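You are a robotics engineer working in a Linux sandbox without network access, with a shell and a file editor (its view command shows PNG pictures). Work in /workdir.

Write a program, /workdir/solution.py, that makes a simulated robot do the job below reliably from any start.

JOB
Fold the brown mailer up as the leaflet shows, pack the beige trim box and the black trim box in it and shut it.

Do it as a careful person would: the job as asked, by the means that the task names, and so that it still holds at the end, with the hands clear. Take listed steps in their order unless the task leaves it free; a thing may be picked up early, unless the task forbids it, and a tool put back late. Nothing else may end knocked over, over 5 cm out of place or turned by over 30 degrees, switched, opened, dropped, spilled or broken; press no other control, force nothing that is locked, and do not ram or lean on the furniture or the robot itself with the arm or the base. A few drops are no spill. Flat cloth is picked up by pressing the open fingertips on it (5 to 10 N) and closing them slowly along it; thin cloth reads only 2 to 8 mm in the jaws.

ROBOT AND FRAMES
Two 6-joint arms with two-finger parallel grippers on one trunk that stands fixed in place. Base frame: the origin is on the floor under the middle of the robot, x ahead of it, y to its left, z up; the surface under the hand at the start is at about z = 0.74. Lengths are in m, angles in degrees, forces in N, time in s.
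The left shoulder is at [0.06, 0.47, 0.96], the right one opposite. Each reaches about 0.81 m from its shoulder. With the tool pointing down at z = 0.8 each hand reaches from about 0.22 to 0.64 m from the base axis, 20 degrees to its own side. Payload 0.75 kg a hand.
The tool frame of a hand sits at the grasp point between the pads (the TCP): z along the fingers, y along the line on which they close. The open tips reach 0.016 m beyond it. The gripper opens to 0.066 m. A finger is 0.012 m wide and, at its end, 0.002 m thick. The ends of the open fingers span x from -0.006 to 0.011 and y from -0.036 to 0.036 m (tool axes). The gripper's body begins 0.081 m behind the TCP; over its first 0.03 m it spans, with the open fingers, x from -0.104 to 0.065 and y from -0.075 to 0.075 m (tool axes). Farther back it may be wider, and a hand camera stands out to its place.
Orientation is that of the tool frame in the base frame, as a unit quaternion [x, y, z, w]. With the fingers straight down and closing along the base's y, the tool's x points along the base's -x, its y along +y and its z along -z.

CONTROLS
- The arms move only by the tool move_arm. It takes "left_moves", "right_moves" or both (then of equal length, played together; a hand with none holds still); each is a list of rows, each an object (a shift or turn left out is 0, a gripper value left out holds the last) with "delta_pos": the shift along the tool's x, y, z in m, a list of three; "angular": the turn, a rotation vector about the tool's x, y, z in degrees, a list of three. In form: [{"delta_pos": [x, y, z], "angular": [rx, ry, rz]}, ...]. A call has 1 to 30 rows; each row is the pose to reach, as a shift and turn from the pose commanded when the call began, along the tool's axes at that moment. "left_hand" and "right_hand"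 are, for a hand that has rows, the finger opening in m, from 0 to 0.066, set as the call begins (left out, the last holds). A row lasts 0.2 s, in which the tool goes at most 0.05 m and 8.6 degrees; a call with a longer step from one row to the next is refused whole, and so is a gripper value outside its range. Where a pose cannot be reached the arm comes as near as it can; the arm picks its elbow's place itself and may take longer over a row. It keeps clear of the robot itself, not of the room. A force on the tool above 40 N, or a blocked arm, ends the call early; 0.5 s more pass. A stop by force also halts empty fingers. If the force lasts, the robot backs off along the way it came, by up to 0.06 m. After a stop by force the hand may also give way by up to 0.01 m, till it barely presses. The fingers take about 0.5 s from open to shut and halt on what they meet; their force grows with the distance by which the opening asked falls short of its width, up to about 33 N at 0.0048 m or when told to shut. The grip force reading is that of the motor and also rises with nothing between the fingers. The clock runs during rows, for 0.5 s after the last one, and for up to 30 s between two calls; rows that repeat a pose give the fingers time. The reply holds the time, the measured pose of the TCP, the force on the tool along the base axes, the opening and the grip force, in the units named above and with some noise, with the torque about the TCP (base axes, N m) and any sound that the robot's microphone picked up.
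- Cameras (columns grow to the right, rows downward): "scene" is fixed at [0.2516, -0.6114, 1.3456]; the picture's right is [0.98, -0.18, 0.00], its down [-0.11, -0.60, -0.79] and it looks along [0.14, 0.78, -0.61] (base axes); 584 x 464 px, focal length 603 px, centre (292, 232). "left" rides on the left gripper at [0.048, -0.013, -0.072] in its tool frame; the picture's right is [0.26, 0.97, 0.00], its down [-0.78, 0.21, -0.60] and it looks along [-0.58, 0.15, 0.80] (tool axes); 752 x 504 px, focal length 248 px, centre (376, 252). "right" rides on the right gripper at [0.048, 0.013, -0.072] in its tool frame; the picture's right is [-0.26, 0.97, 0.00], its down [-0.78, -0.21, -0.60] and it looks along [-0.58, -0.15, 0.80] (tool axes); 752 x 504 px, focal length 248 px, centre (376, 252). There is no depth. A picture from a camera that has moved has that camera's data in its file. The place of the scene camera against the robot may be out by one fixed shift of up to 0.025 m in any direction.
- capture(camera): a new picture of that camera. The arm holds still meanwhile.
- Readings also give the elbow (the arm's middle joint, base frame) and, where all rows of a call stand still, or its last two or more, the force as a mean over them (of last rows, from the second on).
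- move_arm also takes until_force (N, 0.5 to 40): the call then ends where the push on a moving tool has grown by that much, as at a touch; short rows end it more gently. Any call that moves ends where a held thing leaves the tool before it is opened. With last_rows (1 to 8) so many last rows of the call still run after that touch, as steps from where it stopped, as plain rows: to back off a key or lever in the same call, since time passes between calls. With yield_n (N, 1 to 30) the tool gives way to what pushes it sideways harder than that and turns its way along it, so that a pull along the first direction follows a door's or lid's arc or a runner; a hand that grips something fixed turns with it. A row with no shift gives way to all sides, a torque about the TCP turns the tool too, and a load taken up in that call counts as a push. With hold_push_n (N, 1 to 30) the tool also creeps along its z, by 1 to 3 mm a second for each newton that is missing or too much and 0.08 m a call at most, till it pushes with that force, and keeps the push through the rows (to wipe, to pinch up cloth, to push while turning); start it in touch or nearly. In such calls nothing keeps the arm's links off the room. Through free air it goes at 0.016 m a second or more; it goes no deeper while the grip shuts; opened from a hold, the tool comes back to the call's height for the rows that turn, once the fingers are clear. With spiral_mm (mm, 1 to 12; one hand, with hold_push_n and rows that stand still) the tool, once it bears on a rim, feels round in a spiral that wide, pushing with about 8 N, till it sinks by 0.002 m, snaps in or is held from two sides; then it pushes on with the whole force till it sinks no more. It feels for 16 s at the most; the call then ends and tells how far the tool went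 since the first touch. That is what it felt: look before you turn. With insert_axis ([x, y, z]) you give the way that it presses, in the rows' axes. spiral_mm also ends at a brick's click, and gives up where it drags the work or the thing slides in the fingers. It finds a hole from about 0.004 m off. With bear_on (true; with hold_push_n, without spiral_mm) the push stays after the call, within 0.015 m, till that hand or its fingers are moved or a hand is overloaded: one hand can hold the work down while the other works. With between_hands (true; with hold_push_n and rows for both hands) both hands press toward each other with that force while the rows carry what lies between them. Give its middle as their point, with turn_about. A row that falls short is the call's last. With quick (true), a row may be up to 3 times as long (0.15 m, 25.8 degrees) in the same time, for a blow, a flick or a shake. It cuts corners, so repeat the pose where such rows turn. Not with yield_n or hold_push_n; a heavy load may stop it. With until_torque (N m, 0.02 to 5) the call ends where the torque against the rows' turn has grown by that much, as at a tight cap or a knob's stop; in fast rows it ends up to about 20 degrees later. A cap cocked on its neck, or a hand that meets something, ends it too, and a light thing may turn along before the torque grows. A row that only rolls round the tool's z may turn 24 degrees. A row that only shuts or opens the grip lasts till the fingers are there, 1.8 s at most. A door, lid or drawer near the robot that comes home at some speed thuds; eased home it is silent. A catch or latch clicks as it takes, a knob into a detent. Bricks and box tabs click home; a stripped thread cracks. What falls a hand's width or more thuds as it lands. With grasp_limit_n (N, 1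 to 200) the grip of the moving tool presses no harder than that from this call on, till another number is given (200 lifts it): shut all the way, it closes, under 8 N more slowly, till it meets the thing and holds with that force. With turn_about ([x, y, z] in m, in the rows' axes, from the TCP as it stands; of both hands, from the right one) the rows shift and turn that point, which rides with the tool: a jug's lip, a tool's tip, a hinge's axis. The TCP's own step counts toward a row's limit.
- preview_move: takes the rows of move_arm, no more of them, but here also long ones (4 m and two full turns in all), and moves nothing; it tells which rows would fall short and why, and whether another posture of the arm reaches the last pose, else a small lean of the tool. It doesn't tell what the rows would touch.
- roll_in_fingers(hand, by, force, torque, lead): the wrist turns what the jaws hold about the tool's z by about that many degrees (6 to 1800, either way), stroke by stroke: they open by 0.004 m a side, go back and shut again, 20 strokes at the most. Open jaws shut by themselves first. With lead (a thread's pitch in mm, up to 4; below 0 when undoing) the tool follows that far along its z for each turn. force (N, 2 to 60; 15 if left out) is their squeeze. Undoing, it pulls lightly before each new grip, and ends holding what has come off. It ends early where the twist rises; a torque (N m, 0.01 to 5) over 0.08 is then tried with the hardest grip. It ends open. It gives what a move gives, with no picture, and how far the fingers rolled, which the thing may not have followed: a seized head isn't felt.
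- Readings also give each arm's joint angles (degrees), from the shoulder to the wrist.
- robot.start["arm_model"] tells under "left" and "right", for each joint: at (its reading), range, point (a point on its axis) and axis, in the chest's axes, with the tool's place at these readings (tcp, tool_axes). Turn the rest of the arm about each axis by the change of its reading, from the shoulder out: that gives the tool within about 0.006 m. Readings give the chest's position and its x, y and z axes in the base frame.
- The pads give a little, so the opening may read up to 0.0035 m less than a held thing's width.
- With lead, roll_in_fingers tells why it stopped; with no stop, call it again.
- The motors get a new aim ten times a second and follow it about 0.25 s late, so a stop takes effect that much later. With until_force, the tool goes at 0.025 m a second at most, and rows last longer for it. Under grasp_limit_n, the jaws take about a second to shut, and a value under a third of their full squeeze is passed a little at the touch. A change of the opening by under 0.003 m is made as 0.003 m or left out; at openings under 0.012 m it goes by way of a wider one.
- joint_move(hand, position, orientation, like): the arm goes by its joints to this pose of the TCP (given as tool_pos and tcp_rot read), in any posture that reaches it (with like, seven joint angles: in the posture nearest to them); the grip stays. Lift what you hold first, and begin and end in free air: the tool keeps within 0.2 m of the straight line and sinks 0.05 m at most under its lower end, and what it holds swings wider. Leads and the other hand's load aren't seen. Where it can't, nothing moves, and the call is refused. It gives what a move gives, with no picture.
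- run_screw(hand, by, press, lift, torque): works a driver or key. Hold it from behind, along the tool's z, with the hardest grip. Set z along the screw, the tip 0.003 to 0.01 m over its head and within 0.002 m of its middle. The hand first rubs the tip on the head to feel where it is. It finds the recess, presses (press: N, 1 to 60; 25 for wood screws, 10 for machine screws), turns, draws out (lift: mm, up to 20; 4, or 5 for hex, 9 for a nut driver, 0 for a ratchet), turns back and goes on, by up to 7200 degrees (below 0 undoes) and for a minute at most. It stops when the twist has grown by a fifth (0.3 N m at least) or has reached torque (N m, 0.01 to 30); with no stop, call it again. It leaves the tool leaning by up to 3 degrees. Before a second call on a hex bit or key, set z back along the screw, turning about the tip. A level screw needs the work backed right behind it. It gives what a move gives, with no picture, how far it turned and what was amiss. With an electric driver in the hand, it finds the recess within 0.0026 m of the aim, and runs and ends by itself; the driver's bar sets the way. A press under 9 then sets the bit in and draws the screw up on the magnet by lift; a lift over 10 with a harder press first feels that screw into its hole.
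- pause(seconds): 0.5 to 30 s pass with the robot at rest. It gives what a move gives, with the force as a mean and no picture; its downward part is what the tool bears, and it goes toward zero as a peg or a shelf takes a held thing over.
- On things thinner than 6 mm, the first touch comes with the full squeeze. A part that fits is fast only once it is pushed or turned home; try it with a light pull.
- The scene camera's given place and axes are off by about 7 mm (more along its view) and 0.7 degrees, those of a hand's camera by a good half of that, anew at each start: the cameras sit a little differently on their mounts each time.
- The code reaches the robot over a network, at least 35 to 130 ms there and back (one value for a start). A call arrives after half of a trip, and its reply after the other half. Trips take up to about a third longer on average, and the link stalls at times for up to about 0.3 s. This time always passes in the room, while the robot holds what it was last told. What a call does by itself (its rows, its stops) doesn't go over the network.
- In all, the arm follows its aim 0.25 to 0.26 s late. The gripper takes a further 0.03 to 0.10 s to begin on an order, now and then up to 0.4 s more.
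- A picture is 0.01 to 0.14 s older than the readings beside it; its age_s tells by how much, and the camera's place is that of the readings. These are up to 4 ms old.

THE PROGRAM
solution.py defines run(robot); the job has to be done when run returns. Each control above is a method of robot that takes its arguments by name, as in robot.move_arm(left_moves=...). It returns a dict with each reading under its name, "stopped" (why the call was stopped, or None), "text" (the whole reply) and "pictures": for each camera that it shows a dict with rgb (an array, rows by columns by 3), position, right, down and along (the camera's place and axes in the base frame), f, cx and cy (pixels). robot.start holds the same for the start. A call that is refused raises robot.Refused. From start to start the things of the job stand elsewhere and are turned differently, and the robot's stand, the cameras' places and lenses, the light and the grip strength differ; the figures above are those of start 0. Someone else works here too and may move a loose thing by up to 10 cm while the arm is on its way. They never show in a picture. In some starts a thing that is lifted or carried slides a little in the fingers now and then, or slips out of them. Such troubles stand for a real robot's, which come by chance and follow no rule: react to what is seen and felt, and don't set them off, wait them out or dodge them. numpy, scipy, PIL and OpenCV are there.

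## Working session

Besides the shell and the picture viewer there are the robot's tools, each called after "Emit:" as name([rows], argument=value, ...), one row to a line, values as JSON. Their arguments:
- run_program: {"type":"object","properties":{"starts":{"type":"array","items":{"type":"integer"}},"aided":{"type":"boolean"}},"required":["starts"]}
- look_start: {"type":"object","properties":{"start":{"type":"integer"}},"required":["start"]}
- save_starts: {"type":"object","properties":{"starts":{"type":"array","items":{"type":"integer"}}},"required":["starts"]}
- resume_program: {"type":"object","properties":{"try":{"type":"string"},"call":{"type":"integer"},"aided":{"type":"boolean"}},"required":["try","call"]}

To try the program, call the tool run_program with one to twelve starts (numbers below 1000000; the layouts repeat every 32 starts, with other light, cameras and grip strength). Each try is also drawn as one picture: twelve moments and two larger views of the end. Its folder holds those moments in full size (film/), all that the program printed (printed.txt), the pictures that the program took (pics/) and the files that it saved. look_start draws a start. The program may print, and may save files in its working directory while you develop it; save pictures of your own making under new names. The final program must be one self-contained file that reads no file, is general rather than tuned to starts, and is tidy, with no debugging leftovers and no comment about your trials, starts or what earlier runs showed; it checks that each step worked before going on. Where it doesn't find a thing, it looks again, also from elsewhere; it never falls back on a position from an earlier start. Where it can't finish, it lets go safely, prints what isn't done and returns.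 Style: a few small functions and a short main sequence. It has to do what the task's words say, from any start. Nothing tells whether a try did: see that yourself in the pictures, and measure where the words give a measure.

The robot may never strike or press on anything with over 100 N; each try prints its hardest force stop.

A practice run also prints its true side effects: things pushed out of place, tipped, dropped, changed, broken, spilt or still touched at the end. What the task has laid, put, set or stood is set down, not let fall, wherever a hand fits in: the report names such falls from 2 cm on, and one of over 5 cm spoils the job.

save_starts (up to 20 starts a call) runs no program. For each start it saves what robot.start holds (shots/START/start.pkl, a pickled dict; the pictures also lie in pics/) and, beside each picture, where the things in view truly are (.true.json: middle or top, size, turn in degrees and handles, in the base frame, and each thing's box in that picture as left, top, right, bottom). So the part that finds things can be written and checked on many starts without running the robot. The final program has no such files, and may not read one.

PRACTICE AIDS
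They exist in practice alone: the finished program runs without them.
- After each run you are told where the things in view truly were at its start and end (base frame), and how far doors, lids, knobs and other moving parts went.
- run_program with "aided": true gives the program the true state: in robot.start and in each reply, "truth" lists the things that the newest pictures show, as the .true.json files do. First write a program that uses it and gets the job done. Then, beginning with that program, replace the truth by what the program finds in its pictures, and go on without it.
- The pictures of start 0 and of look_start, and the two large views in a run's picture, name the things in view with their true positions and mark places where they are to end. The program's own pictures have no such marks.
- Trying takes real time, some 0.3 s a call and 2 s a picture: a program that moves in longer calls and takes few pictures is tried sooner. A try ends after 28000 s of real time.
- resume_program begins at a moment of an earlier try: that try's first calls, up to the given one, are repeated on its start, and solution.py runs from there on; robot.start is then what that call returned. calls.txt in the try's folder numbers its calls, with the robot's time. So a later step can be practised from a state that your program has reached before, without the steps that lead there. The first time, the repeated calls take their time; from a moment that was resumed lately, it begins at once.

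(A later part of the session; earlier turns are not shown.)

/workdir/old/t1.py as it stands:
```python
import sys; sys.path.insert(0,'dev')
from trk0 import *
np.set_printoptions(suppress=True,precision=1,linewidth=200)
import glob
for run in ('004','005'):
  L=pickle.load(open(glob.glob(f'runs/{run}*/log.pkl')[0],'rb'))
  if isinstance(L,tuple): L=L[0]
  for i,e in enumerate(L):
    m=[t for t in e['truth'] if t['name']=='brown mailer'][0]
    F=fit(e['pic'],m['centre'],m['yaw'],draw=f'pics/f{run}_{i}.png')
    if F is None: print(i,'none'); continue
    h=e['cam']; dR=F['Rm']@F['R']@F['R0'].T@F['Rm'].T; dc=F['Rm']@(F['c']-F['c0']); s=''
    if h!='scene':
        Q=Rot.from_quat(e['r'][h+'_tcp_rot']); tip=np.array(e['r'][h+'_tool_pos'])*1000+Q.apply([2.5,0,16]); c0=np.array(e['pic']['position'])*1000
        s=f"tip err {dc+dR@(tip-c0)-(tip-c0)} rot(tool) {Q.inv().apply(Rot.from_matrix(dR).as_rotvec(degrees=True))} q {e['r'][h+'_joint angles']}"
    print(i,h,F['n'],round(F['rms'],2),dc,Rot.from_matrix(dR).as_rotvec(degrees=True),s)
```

```bash
cd /workdir; cat src/a_geometry.py src/b_sight.py
```

```text
"""Folds the brown mailer, packs the two trim boxes in it and shuts it.

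Lengths are in mm, angles in degrees and forces in N. The mailer's frame has its
origin on the table under the middle of the base, u to the right, v towards the
lid and w up. A frame is a 4 x 4 matrix.
"""
from collections import namedtuple

import cv2
import numpy as np
from scipy.ndimage import map_coordinates
from scipy.optimize import differential_evolution, least_squares
from scipy.spatial.transform import Rotation

TABLE = 740.0
CARD = 2.6
HANDS = ("left", "right")
SIDE = {"left": -1, "right": 1}
OTHER = {"left": "right", "right": "left"}


class Stuck(Exception):
    """A step did not work and cannot be tried again."""


# ---------------------------------------------------------------- geometry

def cos(angle):
    return np.cos(np.radians(angle))


def sin(angle):
    return np.sin(np.radians(angle))


def turn(x=0, y=0, z=0):
    """The rotation matrix of a rotation vector."""
    return cv2.Rodrigues(np.radians([x, y, z]))[0]


def turn_of(axes):
    """The rotation vector of a rotation matrix."""
    return Rotation.from_matrix(axes).as_rotvec(degrees=True)


def frame(origin=(0, 0, 0), axes=np.eye(3)):
    result = np.eye(4)
    result[:3, :3], result[:3, 3] = axes, origin
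    return result


def nudge(twist):
    """The frame of a small shift and turn."""
    return frame(twist[:3], turn(*twist[3:]))


def on_table(x, y, yaw):
    return frame((x, y, TABLE), turn(z=yaw))


def place(where, points):
    return np.asarray(points, float) @ where[:3, :3].T + where[:3, 3]


def unit(vectors):
    return vectors / (np.linalg.norm(vectors, axis=-1, keepdims=True) + 1e-9)


# ---------------------------------------------------------------- the arms' kinematics

UPPER_ARM, FOREARM, HAND = np.array([59.55, 0, 300]), 300.0, 199.7


def shoulder(hand):
    return np.array([60.0, -470 * SIDE[hand], 960])


def chain(hand, joints):
    """The tool's frame, and a point on and the direction of each joint's axis."""
    s = SIDE[hand]
    swing = turn(z=s * joints[0])
    upper = swing @ turn(y=joints[1])
    fore = upper @ turn(y=joints[2])
    twist = fore @ turn(z=s * joints[3])
    bend = twist @ turn(y=joints[4])
    elbow = shoulder(hand) + upper @ UPPER_ARM
    wrist = elbow + fore[:, 2] * FOREARM
    tool = frame(wrist + bend[:, 2] * HAND, bend @ turn(z=s * joints[5]))
    points = [shoulder(hand)] * 2 + [elbow] + [wrist] * 3
    axes = [(0, 0, s), swing[:, 1], swing[:, 1], s * fore[:, 2], twist[:, 1], s * bend[:, 2]]
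    return tool, np.array(points), np.array(axes)


def joints_for(hand, tool, flipped=False):
    """The joint angles that give this tool frame, or None if it is out of reach."""
    s, upper = SIDE[hand], np.linalg.norm(UPPER_ARM)
    x, y, z = wrist = place(tool, (0, 0, -HAND)) - shoulder(hand)
    span = np.linalg.norm(wrist)
    if span >= upper + FOREARM:
        return None
    crank = np.arctan2(UPPER_ARM[0], UPPER_ARM[2])
    at_shoulder = np.arccos((upper ** 2 + span ** 2 - FOREARM ** 2) / (2 * upper * span))
    at_elbow = np.arccos((upper ** 2 + FOREARM ** 2 - span ** 2) / (2 * upper * FOREARM))
    q1, q2, q3 = np.degrees([np.arctan2(y, x), np.arctan2(np.hypot(x, y), z) - at_shoulder - crank,
                             np.pi - at_elbow + crank])
    m, f = (turn(z=q1) @ turn(y=q2 + q3)).T @ tool[:3, :3], -1 if flipped else 1
    q4, q5, q6 = np.degrees([np.arctan2(f * m[1, 2], f * m[0, 2]), f * np.arccos(np.clip(m[2, 2], -1, 1)),
                             np.arctan2(f * m[2, 1], -f * m[2, 0])])
    return np.array([s * q1, q2, q3, s * q4, q5, s * q6])


# ---------------------------------------------------------------- the mailer

Panel = namedtuple("Panel", "parent outward crease outline")


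def die_cut():
    """The panels of the flat blank; each hangs on its parent by a crease at that distance along outward."""
    def across(half):
        return half + [(-u, v) for u, v in half[::-1]]

    def along(half):
        return half + [(u, -v) for u, v in half[::-1]]

    tuck = [(72.5, 221.7), (72.5, 257), (70.8, 265.3), (66, 272.4), (58.5, 277.3), (50, 279)]
    front = [(85, -54.1), (85, -116.5), (9.5, -116.5), (8.2, -111.7), (4.7, -108.3)]
    wing = [(77, 215), (130, 196), (130, 165), (122.5, 152.5), (112, 140.5), (101, 130), (89, 122.5), (77, 119)]
    ear = [(85, 115), (108, 114), (133.5, 99.5), (133.5, 61), (130, 57), (85, 57)]
    inner = [(158, 51.5), (217.5, 48), (217.5, 39), (221, 37), (221, 20), (217.5, 18)]
    panels = {"base": Panel(None, None, 0, across([(88.2, 54.1), (88.2, -54.1)])),
              "front": Panel("base", (0, -1), 54.1, across(front)),
              "back": Panel("base", (0, 1), 54.1, across([(85, 117.1), (85, 54.1)])),
              "lid": Panel("back", (0, 1), 117.1, across([(77, 221.7), (77, 117.1)])),
              "tuck": Panel("lid", (0, 1), 221.7, across(tuck))}
    for side, s in SIDE.items():
        for name, parent, crease, outline in (
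                ("wing", "lid", 77, wing), ("back ear", "back", 85, ear),
                ("front ear", "front", 85, [(u, -v) for u, v in ear]),
                ("outer", "base", 88.2, along([(88.2, 55), (151.3, 55)])),
                ("top", f"{side} outer", 151.3, along([(151.3, 51.5), (158, 51.5)])),
                ("inner", f"{side} top", 158, along(inner))):
            panels[f"{side} {name}"] = Panel(parent, (s, 0), crease, [(s * u, v) for u, v in outline])
    return panels


PANELS = die_cut()


def folded(angles):
    """Each panel's frame in the mailer's frame, with the creases at these angles."""
    frames = {"base": np.eye(4)}
    for name, panel in list(PANELS.items())[1:]:
        (u, v), angle = panel.outward, angles.get(name, 0)
        hinge, axes = np.array([u * panel.crease, v * panel.crease, CARD / 2]), turn(v * angle, -u * angle)
        frames[name] = frames[panel.parent] @ frame(hinge - axes @ hinge, axes)
    return frames


def rim_of(outline, spacing=4):
    """Points along an outline, and the way along it at each, so that the inside lies to the left."""
    corners = np.array(outline, np.float32)
    if cv2.contourArea(corners, oriented=True) < 0:
        corners = corners[::-1]
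    points, ways = [], []
    for a, b in zip(corners, np.roll(corners, -1, axis=0)):
        count = int(np.linalg.norm(b - a) / spacing)
        points += [(*(a + (b - a) * (i + 0.5) / count), CARD / 2) for i in range(count)]
        ways += [(*unit(b - a), 0)] * count
    return np.array(points), np.array(ways)


RIMS = {name: rim_of(panel.outline) for name, panel in PANELS.items()}
FACES = {name: np.array([[(u, v, w) for u, v in panel.outline] for w in (0, CARD)]) for name, panel in PANELS.items()}


# ---------------------------------------------------------------- seeing

CREASES = list(PANELS)[1:]
STATE = ["x", "y", "yaw"] + CREASES


def carriers(name):
    """The creases that move a panel."""
    return [] if name == "base" else [name] + carriers(PANELS[name].parent)


MOVED_BY = np.vstack([[[c in carriers(name) for c in CREASES]] * len(RIMS[name][0]) for name in PANELS])


def camera_of(picture):
    axes = np.column_stack([picture["right"], picture["down"], picture["along"]])
    return frame(np.array(picture["position"]) * 1000, Rotation.from_matrix(axes).as_matrix())


class View:
    """A picture sorted into card, clear ground and pixels that tell nothing."""

    def __init__(self, picture, camera):
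        self.camera, self.focal = camera, picture["f"]
        self.middle = np.array([picture["cx"], picture["cy"]]) - 0.5
        red, green, blue = cv2.split(cv2.GaussianBlur(picture["rgb"].astype(np.float32), (0, 0), 0.7) + 4)
        self.warmth, self.light, tint = red - green, green, np.log(red / green)
        self.card = (tint > 0.07) & (blue < 0.85 * green) & (green > 25)
        self.table = (tint < -0.04) & (blue < 0.97 * green) & (green > 30)
        self.clear = self.table | (~self.card & (green > 125))
        self.vote = cv2.resize(self.card.astype(np.float32) - self.clear, None, fx=0.5, fy=0.5,
                               interpolation=cv2.INTER_AREA)

    def project(self, points, camera):
        local = (points - camera[:3, 3]) @ camera[:3, :3]
        return local[..., :2] * self.focal / np.maximum(local[..., 2:], 15) + self.middle

    def cover(self, faces, camera, scale=1.0):
        """The mask of the pixels that these flat faces cover."""
        mask = np.zeros((int(self.card.shape[0] * scale), int(self.card.shape[1] * scale)), np.uint8)
        corners = (((self.project(np.vstack(faces), camera) + 0.5) * scale - 0.5) * 8).astype(np.int32)
        for polygon in np.split(corners, np.cumsum([len(face) for face in faces[:-1]])):
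            cv2.fillPoly(mask, [polygon], 1, shift=3)
        return mask

    def overlap(self, faces, camera, vote):
        mask = self.cover(faces, camera, 0.5)
        return cv2.mean(vote, mask)[0] * cv2.countNonZero(mask)


def sample(image, pixels, order=1):
    return map_coordinates(image, [pixels[..., 1], pixels[..., 0]], order=order, mode="constant")


def panel_frames(state):
    base = on_table(*state[:3])
    return {name: base @ where for name, where in folded(dict(zip(CREASES, state[3:]))).items()}


class Match:
    """Fits the mailer's place and creases, and each camera's small error, to some views.

    The unknowns are the entries of STATE followed by a twist for each camera.
    """

    def __init__(self, views, guess, spread, slack):
        self.views = views
        self.guess = np.concatenate([[guess[name] for name in STATE], np.zeros(6 * len(views))])
        self.spread = np.concatenate([[spread.get(name, 0.01) for name in STATE], np.tile(slack, len(views))])
        self.best = self.guess.copy()
        self.share, self.count, self.weight = 0.0, 0, None

    def camera(self, i, values):
        return self.views[i].camera @ nudge(values[len(STATE) + 6 * i:][:6])

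    def state(self):
        return dict(zip(STATE, self.best))

    def cost(self, values):
        faces = [place(where, FACES[name].mean(0)) for name, where in panel_frames(values).items()]
        overlap = sum(view.overlap(faces, self.camera(i, values), view.vote) for i, view in enumerate(self.views))
        return 8 * np.sum(((values - self.guess) / self.spread) ** 2) - overlap

    def scan(self):
        """Tries each unsure unknown over its range, in ever finer steps."""
        for scale in (0.4, 0.2, 0.1):
            for i in np.flatnonzero(self.spread > 1.6):
                tries = self.best + np.outer(np.arange(-6, 7) * scale, np.eye(len(self.best))[i] * self.spread[i])
                self.best = min(tries, key=self.cost)
        return self

    def search(self):
        """Searches all the unsure unknowns together."""
        free = np.flatnonzero(self.spread > 1.6)

        def full(some):
            values = self.guess.copy()
            values[free] += some * self.spread[free]
            return values

        found = differential_evolution(lambda some: self.cost(full(some)), [(-2.5, 2.5)] * len(free),
                                       maxiter=35, popsize=12, tol=0.002, polish=False, seed=0)
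        self.best = full(found.x)
        return self

    def outline(self, i, frames):
        """The points of the outline in view i: place, pixel, outward normal and the creases that move them."""
        view, camera = self.views[i], self.camera(i, self.best)
        points = np.vstack([place(frames[name], RIMS[name][0]) for name in PANELS])
        ways = np.vstack([RIMS[name][1] @ frames[name][:3, :3].T for name in PANELS])
        ups = np.vstack([np.tile(frames[name][:3, 2], (len(RIMS[name][0]), 1)) for name in PANELS])
        pixels = view.project(points, camera)
        along = unit(view.project(points + ways, camera) - pixels)
        normals = np.column_stack([along[:, 1], -along[:, 0]])

        def outwards(directions):
            return np.sign(np.sum((view.project(points + directions, camera) - pixels) * normals, axis=1))[:, None]

        normals = normals * outwards(np.cross(ways, ups))
        points = points + ups * outwards(ups) * CARD / 2
        pixels = view.project(points, camera)
        mask = view.cover([face for name in PANELS for face in place(frames[name], FACES[name])], camera)
        free = np.all([sample(1 - mask, pixels + d * normals, 0) for d in (2, 4)], axis=0)
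        free &= (points - camera[:3, 3]) @ camera[:3, 2] > 40
        return points[free], pixels[free], normals[free], MOVED_BY[free]

    def edges(self, view, pixels, normals, reach):
        """How far along each normal the card ends, whether it was found and whether it could be told."""
        steps = np.arange(-reach - 3, reach + 3.1, 0.5)
        lines = pixels[:, None] + steps[:, None] * normals[:, None]
        warmth = sample(view.warmth, lines)
        card, clear = sample(view.card, lines, 0), sample(view.clear, lines, 0)
        fall = warmth[:, 4:-8] - warmth[:, 8:-4]
        score = fall * card[:, :-12] * clear[:, 12:] * np.exp(-0.5 * (steps[6:-6] / reach) ** 2)
        rows, k = np.arange(len(pixels)), np.clip(score.argmax(axis=1), 1, score.shape[1] - 2)
        before, peak, after = fall[rows, k - 1], fall[rows, k], fall[rows, k + 1]
        fine = np.clip(0.5 * (before - after) / np.minimum(before - 2 * peak + after, -1e-6), -1, 1)
        known = card | clear
        return steps[6:-6][k] + fine / 2, score.max(axis=1) > 4, known[:, 0] & known[:, -1]

    def slopes(self, i, frames, points, normals, moved):
        """By how many pixels each outline point moves outwards for a unit of each unknown."""
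        camera = self.camera(i, self.best)
        local = (points - camera[:3, 3]) @ camera[:3, :3]
        pull = np.column_stack([normals, -np.sum(normals * local[:, :2], axis=1) / local[:, 2]])
        pull = (pull * self.views[i].focal / local[:, 2:]) @ camera[:3, :3].T

        def moment(origin):
            return np.radians(np.cross(points - origin, pull))

        result = np.zeros((len(points), len(self.best)))
        result[:, :2], result[:, 2] = pull[:, :2], moment(frames["base"][:3, 3])[:, 2]
        for j, name in enumerate(CREASES):
            (u, v), crease = PANELS[name].outward, PANELS[name].crease
            axis = frames[name][:3, :3] @ (v, -u, 0)
            result[:, 3 + j] = moved[:, j] * (moment(place(frames[name], (u * crease, v * crease, CARD / 2))) @ axis)
        first = len(STATE) + 6 * i
        result[:, first:first + 6] = -np.hstack([pull @ camera[:3, :3], moment(camera[:3, 3]) @ camera[:3, :3]])
        return result

    def refine(self, reaches=(20, 12, 12, 7, 7, 4, 4, 3, 3)):
        """Draws the outline onto the card's edges; share is then the part of it that lies on one."""
        for reach in reaches:
            frames, weight = panel_frames(self.best), np.diag(self.spread ** -2.0)
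            drift, hits, told = weight @ (self.guess - self.best), 0, 0
            for i, view in enumerate(self.views):
                points, pixels, normals, moved = self.outline(i, frames)
                if not len(points):
                    continue
                gaps, found, known = self.edges(view, pixels, normals, reach)
                slopes, scale = self.slopes(i, frames, points, normals, moved), max(0.6, reach / 4)
                trust = found / (4 * (scale ** 2 + gaps ** 2))
                weight, drift = weight + slopes.T @ (slopes * trust[:, None]), drift + slopes.T @ (trust * gaps)
                hits, told = hits + np.sum(found & (abs(gaps) < 2)), told + np.sum(found | known)
            self.best = self.best + np.linalg.solve(weight, drift)
            self.share, self.count, self.weight = hits / max(told, 1), hits, weight
        return self
```

```bash
cd /workdir; cat src/c_arms.py src/dbg.py; cat src/x_cal.py 2>/dev/null || cat x_cal.py; cat lib.py t1.py
```

```text
# ---------------------------------------------------------------- moving

STIFFNESS = np.array([80, 230, 235, 50, 70, 28.0])  # of the joints, in N m / rad
FRICTION = np.array([0.08, 0.52, 0.38, 0.15, 0.2, 0.3])  # by how much each joint trails its aim
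DOWN = np.array([[0, -1, 0], [-1, 0, 0], [0, 0, -1.0]])
NO_PUSH = (0, 0, 0)

# A fingertip's place, the tool's axes, the push to exert, and how far along the tool's y that fingertip lies.
Goal = namedtuple("Goal", "point axes push y", defaults=(NO_PUSH, 0))


def tilted(lean=0, pitch=0, roll=0, swing=0):
    """Tool axes in the mailer's frame: the wrist leans towards +u and pitches towards -v; unrolled, the jaws shut along u."""
    return turn(z=swing) @ turn(x=pitch) @ turn(y=lean) @ DOWN @ turn(z=roll)


def fingertip(y=0):
    return np.array([2.5, y, 16])


def tool_at(goal):
    return frame(goal.point - goal.axes @ fingertip(goal.y), goal.axes)


def apart(a, b):
    """The distance and the angle between two frames."""
    return np.linalg.norm(a[:3, 3] - b[:3, 3]), np.linalg.norm(turn_of(a[:3, :3].T @ b[:3, :3]))


class Arm:
    """One arm: what is known of its errors, and where it was last sent."""

    def __init__(self, hand, start):
        self.hand, self.reading = hand, start
        self.zero = np.zeros(6)  # true joint angles less those read
        self.mount = np.linalg.inv(self.read_tool()) @ camera_of(start["pictures"][hand])
        self.sag, self.heading = np.zeros(6), np.zeros(6)
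        self.restart()

    def restart(self):
        """Takes the measured pose for the commanded one, as the robot does after a stop."""
        self.sent, self.joints = self.read_tool(), self.read_joints()
        self.give, self.push = np.zeros(6), np.zeros(3)

    def read_tool(self):
        axes = Rotation.from_quat(self.reading[f"{self.hand}_tcp_rot"]).as_matrix()
        return frame(np.array(self.reading[f"{self.hand}_tool_pos"]) * 1000, axes)

    def read_joints(self):
        return np.delete(self.reading[f"{self.hand}_joint angles"], 2)

    def opening(self):
        return self.reading[f"{self.hand}_opening"] * 1000

    def tool(self):
        return chain(self.hand, self.read_joints() + self.zero)[0]

    def aim(self):
        return chain(self.hand, self.joints + self.zero)[0]

    def solve(self, tool, near=None):
        options = [joints_for(self.hand, tool, flipped) for flipped in (False, True)]
        if options[0] is None:
            raise Stuck(f"the {self.hand} hand cannot reach")
        return options[0] - self.zero if near is None else min(
            (joints - self.zero for joints in options), key=lambda joints: abs(joints - near).sum())

    def between(self, goal, share):
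        """The goal that lies this share of the way from the present aim to another."""
        aim = self.aim()
        axes = aim[:3, :3] @ turn(*turn_of(aim[:3, :3].T @ goal.axes) * share)
        point = place(aim, fingertip(goal.y))
        return Goal(point + (goal.point - point) * share, axes, self.push + (goal.push - self.push) * share, goal.y)

    def rows_needed(self, goal, step):
        aim = self.aim()
        distance = np.linalg.norm(goal.point - place(aim, fingertip(goal.y)))
        return max(distance / step, apart(aim, tool_at(goal))[1] / 6, np.linalg.norm(goal.push - self.push) / 3.5)

    def command(self, goal):
        """Advances the aim to a goal, and gives the pose to send for it, allowing for softness and friction."""
        joints = self.solve(tool_at(goal), self.joints)
        _, points, axes = chain(self.hand, joints + self.zero)
        give = np.degrees(np.cross(axes, goal.point - points) @ goal.push / 1000 / STIFFNESS)
        self.heading = np.clip(self.heading + (joints + give - self.joints - self.give) / 0.15, -1, 1)
        self.joints, self.give, self.push = joints, give, goal.push
        return chain(self.hand, joints + give + FRICTION * self.heading + self.sag)[0]


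class Robot:
    """Both arms. Goals are given in the frame `where`, which is the mailer's once that is found."""

    def __init__(self, robot):
        self.robot, self.where = robot, on_table(0, 0, -90)
        self.arms = {hand: Arm(hand, robot.start) for hand in HANDS}
        self.clicks = 0

    def call(self, control, **arguments):
        reply = getattr(self.robot, control)(**arguments)
        self.clicks += reply["text"].count("click")
        for arm in self.arms.values():
            arm.reading = reply
            if reply["stopped"]:
                arm.restart()
        return reply

    def pause(self, seconds=1):
        self.call("pause", seconds=seconds)

    def picture(self, hand):
        arm = self.arms[hand]
        return View(self.robot.capture(camera=hand)["pictures"][hand], arm.tool() @ arm.mount)

    def tip(self, hand, y=0):
        """Where a fingertip truly is."""
        return place(np.linalg.inv(self.where) @ self.arms[hand].tool(), fingertip(y))

    def aim(self, hand, y=0):
        """The goal that a hand was last sent to, without its push."""
        aim = np.linalg.inv(self.where) @ self.arms[hand].aim()
        return Goal(place(aim, fingertip(y)), aim[:3, :3], NO_PUSH, y)

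    def in_base(self, goal):
        axes = self.where[:3, :3]
        return Goal(place(self.where, goal.point), axes @ goal.axes, axes @ goal.push, goal.y)

    def play(self, paths, step=30, opening=None, grip=None):
        """Leads one or both hands in straight lines through their goals; False if the robot stopped short."""
        poses = {hand: [] for hand in paths}
        for goals in zip(*paths.values()):
            legs = [(self.arms[hand], self.in_base(goal)) for hand, goal in zip(paths, goals)]
            count = int(max(arm.rows_needed(goal, step) for arm, goal in legs) + 0.999) or 1
            for arm, goal in legs:
                poses[arm.hand] += [arm.command(g) for g in [arm.between(goal, (i + 1) / count) for i in range(count)]]
        for first in range(0, max(map(len, poses.values())), 30):
            arguments = {} if grip is None else {"grasp_limit_n": grip}
            for hand in paths:
                arm, part = self.arms[hand], poses[hand][first:first + 30]
                steps = np.linalg.inv(arm.sent) @ part
                arguments[f"{hand}_moves"] = [{"delta_pos": list(s[:3, 3] / 1000), "angular": list(turn_of(s[:3, :3]))}
                                              for s in steps]
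                if opening is not None:
                    arguments[f"{hand}_hand"] = min(opening, 66) / 1000
                arm.sent = part[-1]
            if self.call("move_arm", **arguments)["stopped"]:
                return False
        return True

    def move(self, hand, *goals, **options):
        return self.play({hand: goals}, **options)

    def travel(self, hand, *goals, **options):
        """Goes through free air, turning each joint evenly from goal to goal."""
        arm, way, back = self.arms[hand], [], np.linalg.inv(self.where)
        joints = arm.joints
        for goal in goals:
            target = arm.solve(tool_at(self.in_base(goal)))
            for share in np.linspace(0, 1, int(abs(target - joints).max() / 3.5) + 2)[1:]:
                tool = back @ chain(hand, joints + (target - joints) * share + arm.zero)[0]
                way.append(Goal(place(tool, fingertip()), tool[:3, :3]))
            joints = target
        return self.move(hand, *way, step=35, **options)


# ---- development harness
import pickle, sys, time
np.set_printoptions(suppress=True,precision=2,linewidth=200)
_f=open('out.txt','w')
def log(*a): print(*a,file=_f,flush=True)
def fmt(v,n=0): return '('+' '.join(f'{x:.{n}f}' for x in v)+')'
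NAMES={'front wall':'front','back wall':'back','lid':'lid','tuck flap':'tuck'}
for _s in HANDS:
    for _k,_v in {'front ear':'front ear','back ear':'back ear','outer wall':'outer','wall top':'top','inner wall':'inner','lid wing':'wing'}.items(): NAMES[f'{_s} {_k}']=f'{_s} {_v}'
def short(n): return n if ' ' not in n else ''.join(w[0] for w in n.split()[1:-1])+n.split()[-1]+n[0].upper()
class Spy:
    def __init__(s,robot):
        s._r=robot; s.start=robot.start; s.Refused=robot.Refused; s.n=0; s.job=None; s.true={}; s.shown={}; s.boxes=[]; s.tilt=0; s.pics=[]; s.servo=[]; s.states={}; s.seen=set(); s.quiet=False
        s.upd(robot.start)
    def upd(s,r):
        if 'truth' in r: s.seen=set()
        for t in r.get('truth',[]):
            if t['name']=='brown mailer': s.true.update(x=t['centre'][0]*1000,y=t['centre'][1]*1000,yaw=t['yaw']); s.tilt=t['tilt']; s.seen|={'x','y','yaw'}
            if t['name']=='trim box': s.boxes=[b for b in r['truth'] if b['name']=='trim box']
            if 'now' in t and t['name'][13:] in NAMES: s.true[NAMES[t['name'][13:]]]=t['now']; s.seen.add(NAMES[t['name'][13:]])
    def changes(s):
        now=dict(s.true,tilt=s.tilt); o={k:v for k,v in now.items() if abs(v-s.shown.get(k,0))>1.4}; s.shown.update(o)
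        return ' '.join(f'{short(k)}={v:.0f}' for k,v in o.items())
    def who(s):
        f=sys._getframe(2); o=[]
        while f:
            if f.f_code.co_name not in ('call','play','move','picture','pause','<module>','<lambda>','run','main') and 'solution' in f.f_code.co_filename: o.append(f'{f.f_code.co_name}')
            f=f.f_back
        return '<'.join(o[:2])
    def extra(s,r): return [l for l in r['text'].split('\n') if l and not any(l.startswith(p) for p in ('t:','left_','right_','chest','left joints','right joints','stops so'))]
    def move_arm(s,**k):
        r=s._r.move_arm(**k); s.n+=1; s.upd(r); b=s.job
        for h in HANDS:
            if h+'_moves' not in k: continue
            a=b.arms[h]; a.reading=r; y=getattr(a,'y',0); tip=b.tip(h,y); e=tip-b.aim(h,y).point; g=a.opening()
            s.servo.append(dict(n=s.n,h=h,who=s.who(),des=a.joints.copy(),cmd=joints_for(h,a.sent),dir=a.heading.copy(),q=a.read_joints(),qp=joints_for(h,a.read_tool()),push=a.push.copy(),rows=len(k[h+'_moves'])))
            log(f'#{s.n}',s.who(),h[0],fmt(tip),'e'+fmt(e),'F'+fmt(b.where[:3,:3].T@r[h+'_wrist_force']),*(['g%.1f'%g] if 1<g<65.5 else []),*(['q'+fmt(a.joints[3:])] if abs(a.joints[4])<12 or abs(a.joints[5])>160 else []),*s.extra(r),s.changes())
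        return r
    def pause(s,**k):
        r=s._r.pause(**k); s.n+=1; s.upd(r); o=s.extra(r)+[s.changes()]
        if any(o): log(f'#{s.n} pause',*o)
        return r
    def capture(s,camera):
        r=s._r.capture(camera=camera); s.n+=1; s.upd(r); p=r['pictures'][camera]; a=s.job.arms.get(camera)
        s.pics.append(dict(n=s.n,who=s.who(),h=camera,jpg=cv2.imencode('.png',p['rgb'])[1],pic={k:v for k,v in p.items() if k!='rgb'},true=dict(s.true),seen=set(s.seen),tilt=s.tilt,boxes=s.boxes,
            **(dict(q=a.read_joints(),camera=a.tool()@a.mount,mount=a.mount,opening=a.opening()) if a else {})))
        return r
    def keep(s,tag=''):
        j=s.job; rd=[a.reading for a in j.arms.values()]; rb=j.robot; j.robot=None
        for a in j.arms.values(): a.reading=None
        d=dict(j.__dict__,arms={h:a.__dict__ for h,a in j.arms.items()}); s.states[s.n]=pickle.dumps((d,s.true,s.n)); j.robot=rb
        for a,r in zip(j.arms.values(),rd): a.reading=r
        log(f'== {s.n} {tag}')
    def load(s,j):
        s.job=j
        if 'SAVED' in globals():
            d,t,s.n=pickle.loads(SAVED); s.true={**t,**s.true}; arms=d.pop('arms'); d.pop('robot'); j.__dict__.update(d)
            for h in HANDS: j.arms[h].__dict__.update(arms[h]); j.arms[h].reading=s.start
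    def save(s):
        pickle.dump(s.states,open('states.pkl','wb')); pickle.dump(s.pics,open('pics.pkl','wb')); pickle.dump(s.servo,open('servo.pkl','wb'))
_command=Arm.command
def _cmd(self,goal): self.y=goal.y; return _command(self,goal)
Arm.command=_cmd
def reachable(bot,hand,goal,margin=25):
    return np.linalg.norm(place(tool_at(bot.in_base(goal)),(0,0,-HAND))-shoulder(hand))<605-margin
def run(robot):
    spy=Spy(robot); bot=Robot(spy); spy.load(bot)
    try:
        pic=robot.start['pictures']['left']; g=dict.fromkeys(STATE,0.); g.update(x=340,y=100,yaw=-90)
        g=Match([View(pic,camera_of(pic))],g,dict(x=60,y=100,yaw=25),[1.5]*6).search().state()
        bot.where=on_table(max(g['x'],330),g['y'],-90); log(g['x'],g['y'],g['yaw'])
        for hand in ('right','left'):
            s=SIDE[hand]; a=bot.aim(hand); back=np.linalg.inv(bot.where)
            p=place(bot.where,a.point)
            if hand=='right' and p[1]<-400: bot.move(hand,Goal(place(back,(215,p[1],1000)),a.axes),Goal(place(back,(215,-200,1000)),a.axes))
        for hand in ('left','right'):
            s=SIDE[hand]; o=OTHER[hand]
            bot.travel(o,Goal((-s*260,-70,200),tilted(-s*10)))
            for lean,pitch,roll,d,v in ((0,0,0,190,40),(0,25,0,170,20),(25,-12,30,170,60),(55,0,0,190,0),(55,0,-90,190,60),(20,0,-90,170,40),(10,15,-135,170,20),(35,10,45,170,-20),
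                                    (40,0,-45,140,30),(0,0,-45,130,30),(60,0,-10,200,70),(15,22,-90,140,20)):
                axes=tilted(s*lean,pitch,s*roll); goal=Goal(np.array([0,v,0])-d*axes[:,2],axes)
                while not reachable(bot,hand,goal): goal=goal._replace(point=goal.point+[s*8,-4,0])
                bot.travel(hand,goal,opening=66); bot.pause(.5); bot.picture(hand)
    finally: spy.save()
import glob,os,pickle,time,sys
exec(''.join(open(f).read() for f in sorted(glob.glob('/workdir/src/[a-e]_*.py'))))
np.set_printoptions(suppress=True,precision=2,linewidth=220)
def pics(run):
    L=pickle.load(open(glob.glob(f'/workdir/runs/{run}*/pics.pkl')[0],'rb'))
    for e in L: e['pic']['rgb']=cv2.imdecode(e['jpg'],1)
    return L
def draw(M,i,rgb,sc=1.0):
    im=cv2.resize(rgb,None,fx=sc,fy=sc); v=M.views[i]; cam=M.camera(i,M.best)
    for n,w in panel_frames(M.best).items():
        cv2.polylines(im,[((v.project(place(w,FACES[n].mean(0)),cam)+.5)*sc*8-4).astype('i4')],True,(255,0,255),1,cv2.LINE_AA,3)
    return np.ascontiguousarray(im[::-1,::-1])
def mont(ims,cols,fn='pics/m.png'):
    ims=ims+[ims[0]*0]*(-len(ims)%cols); cv2.imwrite('/workdir/'+fn,np.vstack([np.hstack(ims[i:i+cols]) for i in range(0,len(ims),cols)])[...,::-1])
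from lib import *
def grav(h,q):
    T,pts,ax=chain(h,q); R=T[:3,:3]; sh,el,wr=pts[0],pts[2],pts[3]
    ms=[(0.8,(sh+el)/2+(el-sh)*.2,1),(0.32,el+(wr-el)*.35,2),(0.42,el+(wr-el)*.85,3),(0.115,wr+R[:,2]*45,4),(0.6,wr+R@[-15,0,100],5)]
    tau=np.zeros(6)
    for m,c,j in ms: tau[:j+1]+=(ax[:j+1]*np.cross((c-pts[:j+1])/1000,[0,0,-9.81*m])).sum(1)
    return tau
def measure(run,fs=1):
    L=pics(run); SV=pickle.load(open(glob.glob(f'runs/{run}*/servo.pkl')[0],'rb')); T=L[0]['true']; g=dict.fromkeys(STATE,0.); g.update(x=T['x'],y=T['y'],yaw=T['yaw']); W=on_table(T['x'],T['y'],T['yaw']); S=[]
    for e in L:
        v=View(e['pic'],e['camera']); v.focal*=fs; M=Match([v],g,{},[20]*3+[4]*3).scan().refine((30,20,12,12,7,7,4,4,3,3,2,2))
        C=np.linalg.inv(M.weight)[-6:,-6:]; sv=[k for k in SV if k['n']<e['n'] and k['h']==e['h']][-1]
        if M.share>.8 and M.count>70: S.append((e['h'],e['q'],e['mount'],np.linalg.inv(W)@M.camera(0,M.best),C,grav(e['h'],e['q']),sv['dir']))
    return T,S
def res(x,S,sg,raw=False):
    r=[]
    for h,q,mount,seen,C,G,dr in S:
        p=x[3:].reshape(2,-1)[HANDS.index(h)]
        d=np.linalg.inv(seen)@np.linalg.inv(on_table(*x[:3]))@chain(h,q+p[:6]+p[12:18]*G+p[18:24]*np.tanh(G/.05)+p[24:30]*dr+p[30:36]*sin(q)+p[36:42]*cos(q))[0]@mount@nudge(p[6:12]); t=np.r_[d[:3,3],turn_of(d[:3,:3])]
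        r+=list(t if raw else np.linalg.solve(np.linalg.cholesky(C+np.diag([.2]*3+[.04]*3)**2),t))
    return np.array(r) if raw else np.r_[r,x[3:]/np.tile(sg,2)]
if __name__=='__main__':
  for run in sys.argv[1:]:
    T,S=measure(run); base=[3]*6+[4]*3+[.3]*3; Z=[1e-3]*6
    for name,sg in dict(offs=base+Z*5,flex=base+[2]*6+Z*4,play=base+Z+[.5]*6+Z*3,dirn=base+Z*2+[.5]*6+Z*2,ecc=base+Z*3+[1]*12).items():
        s=least_squares(res,np.r_[T['x'],T['y'],T['yaw'],np.zeros(84)],args=(S,np.array(sg)),x_scale=np.r_[1,1,1,sg,sg]); x=s.x; w=s.fun[:-84]; p=x[3:].reshape(2,-1)
        print(run,name,'white %.2f'%np.sqrt((w**2).mean()),'pose err',x[:3]-[T['x'],T['y'],T['yaw']],*[p[k][np.array(sg)>.01][12:] for k in (0,1)])
    for fs in (.99,1.01):
        T,S=measure(run,fs); sg=base+Z*5
        s=least_squares(res,np.r_[T['x'],T['y'],T['yaw'],np.zeros(84)],args=(S,np.array(sg)),x_scale=np.r_[1,1,1,sg,sg]); print('   f',fs,np.sqrt((s.fun[:-84]**2).mean()))
```

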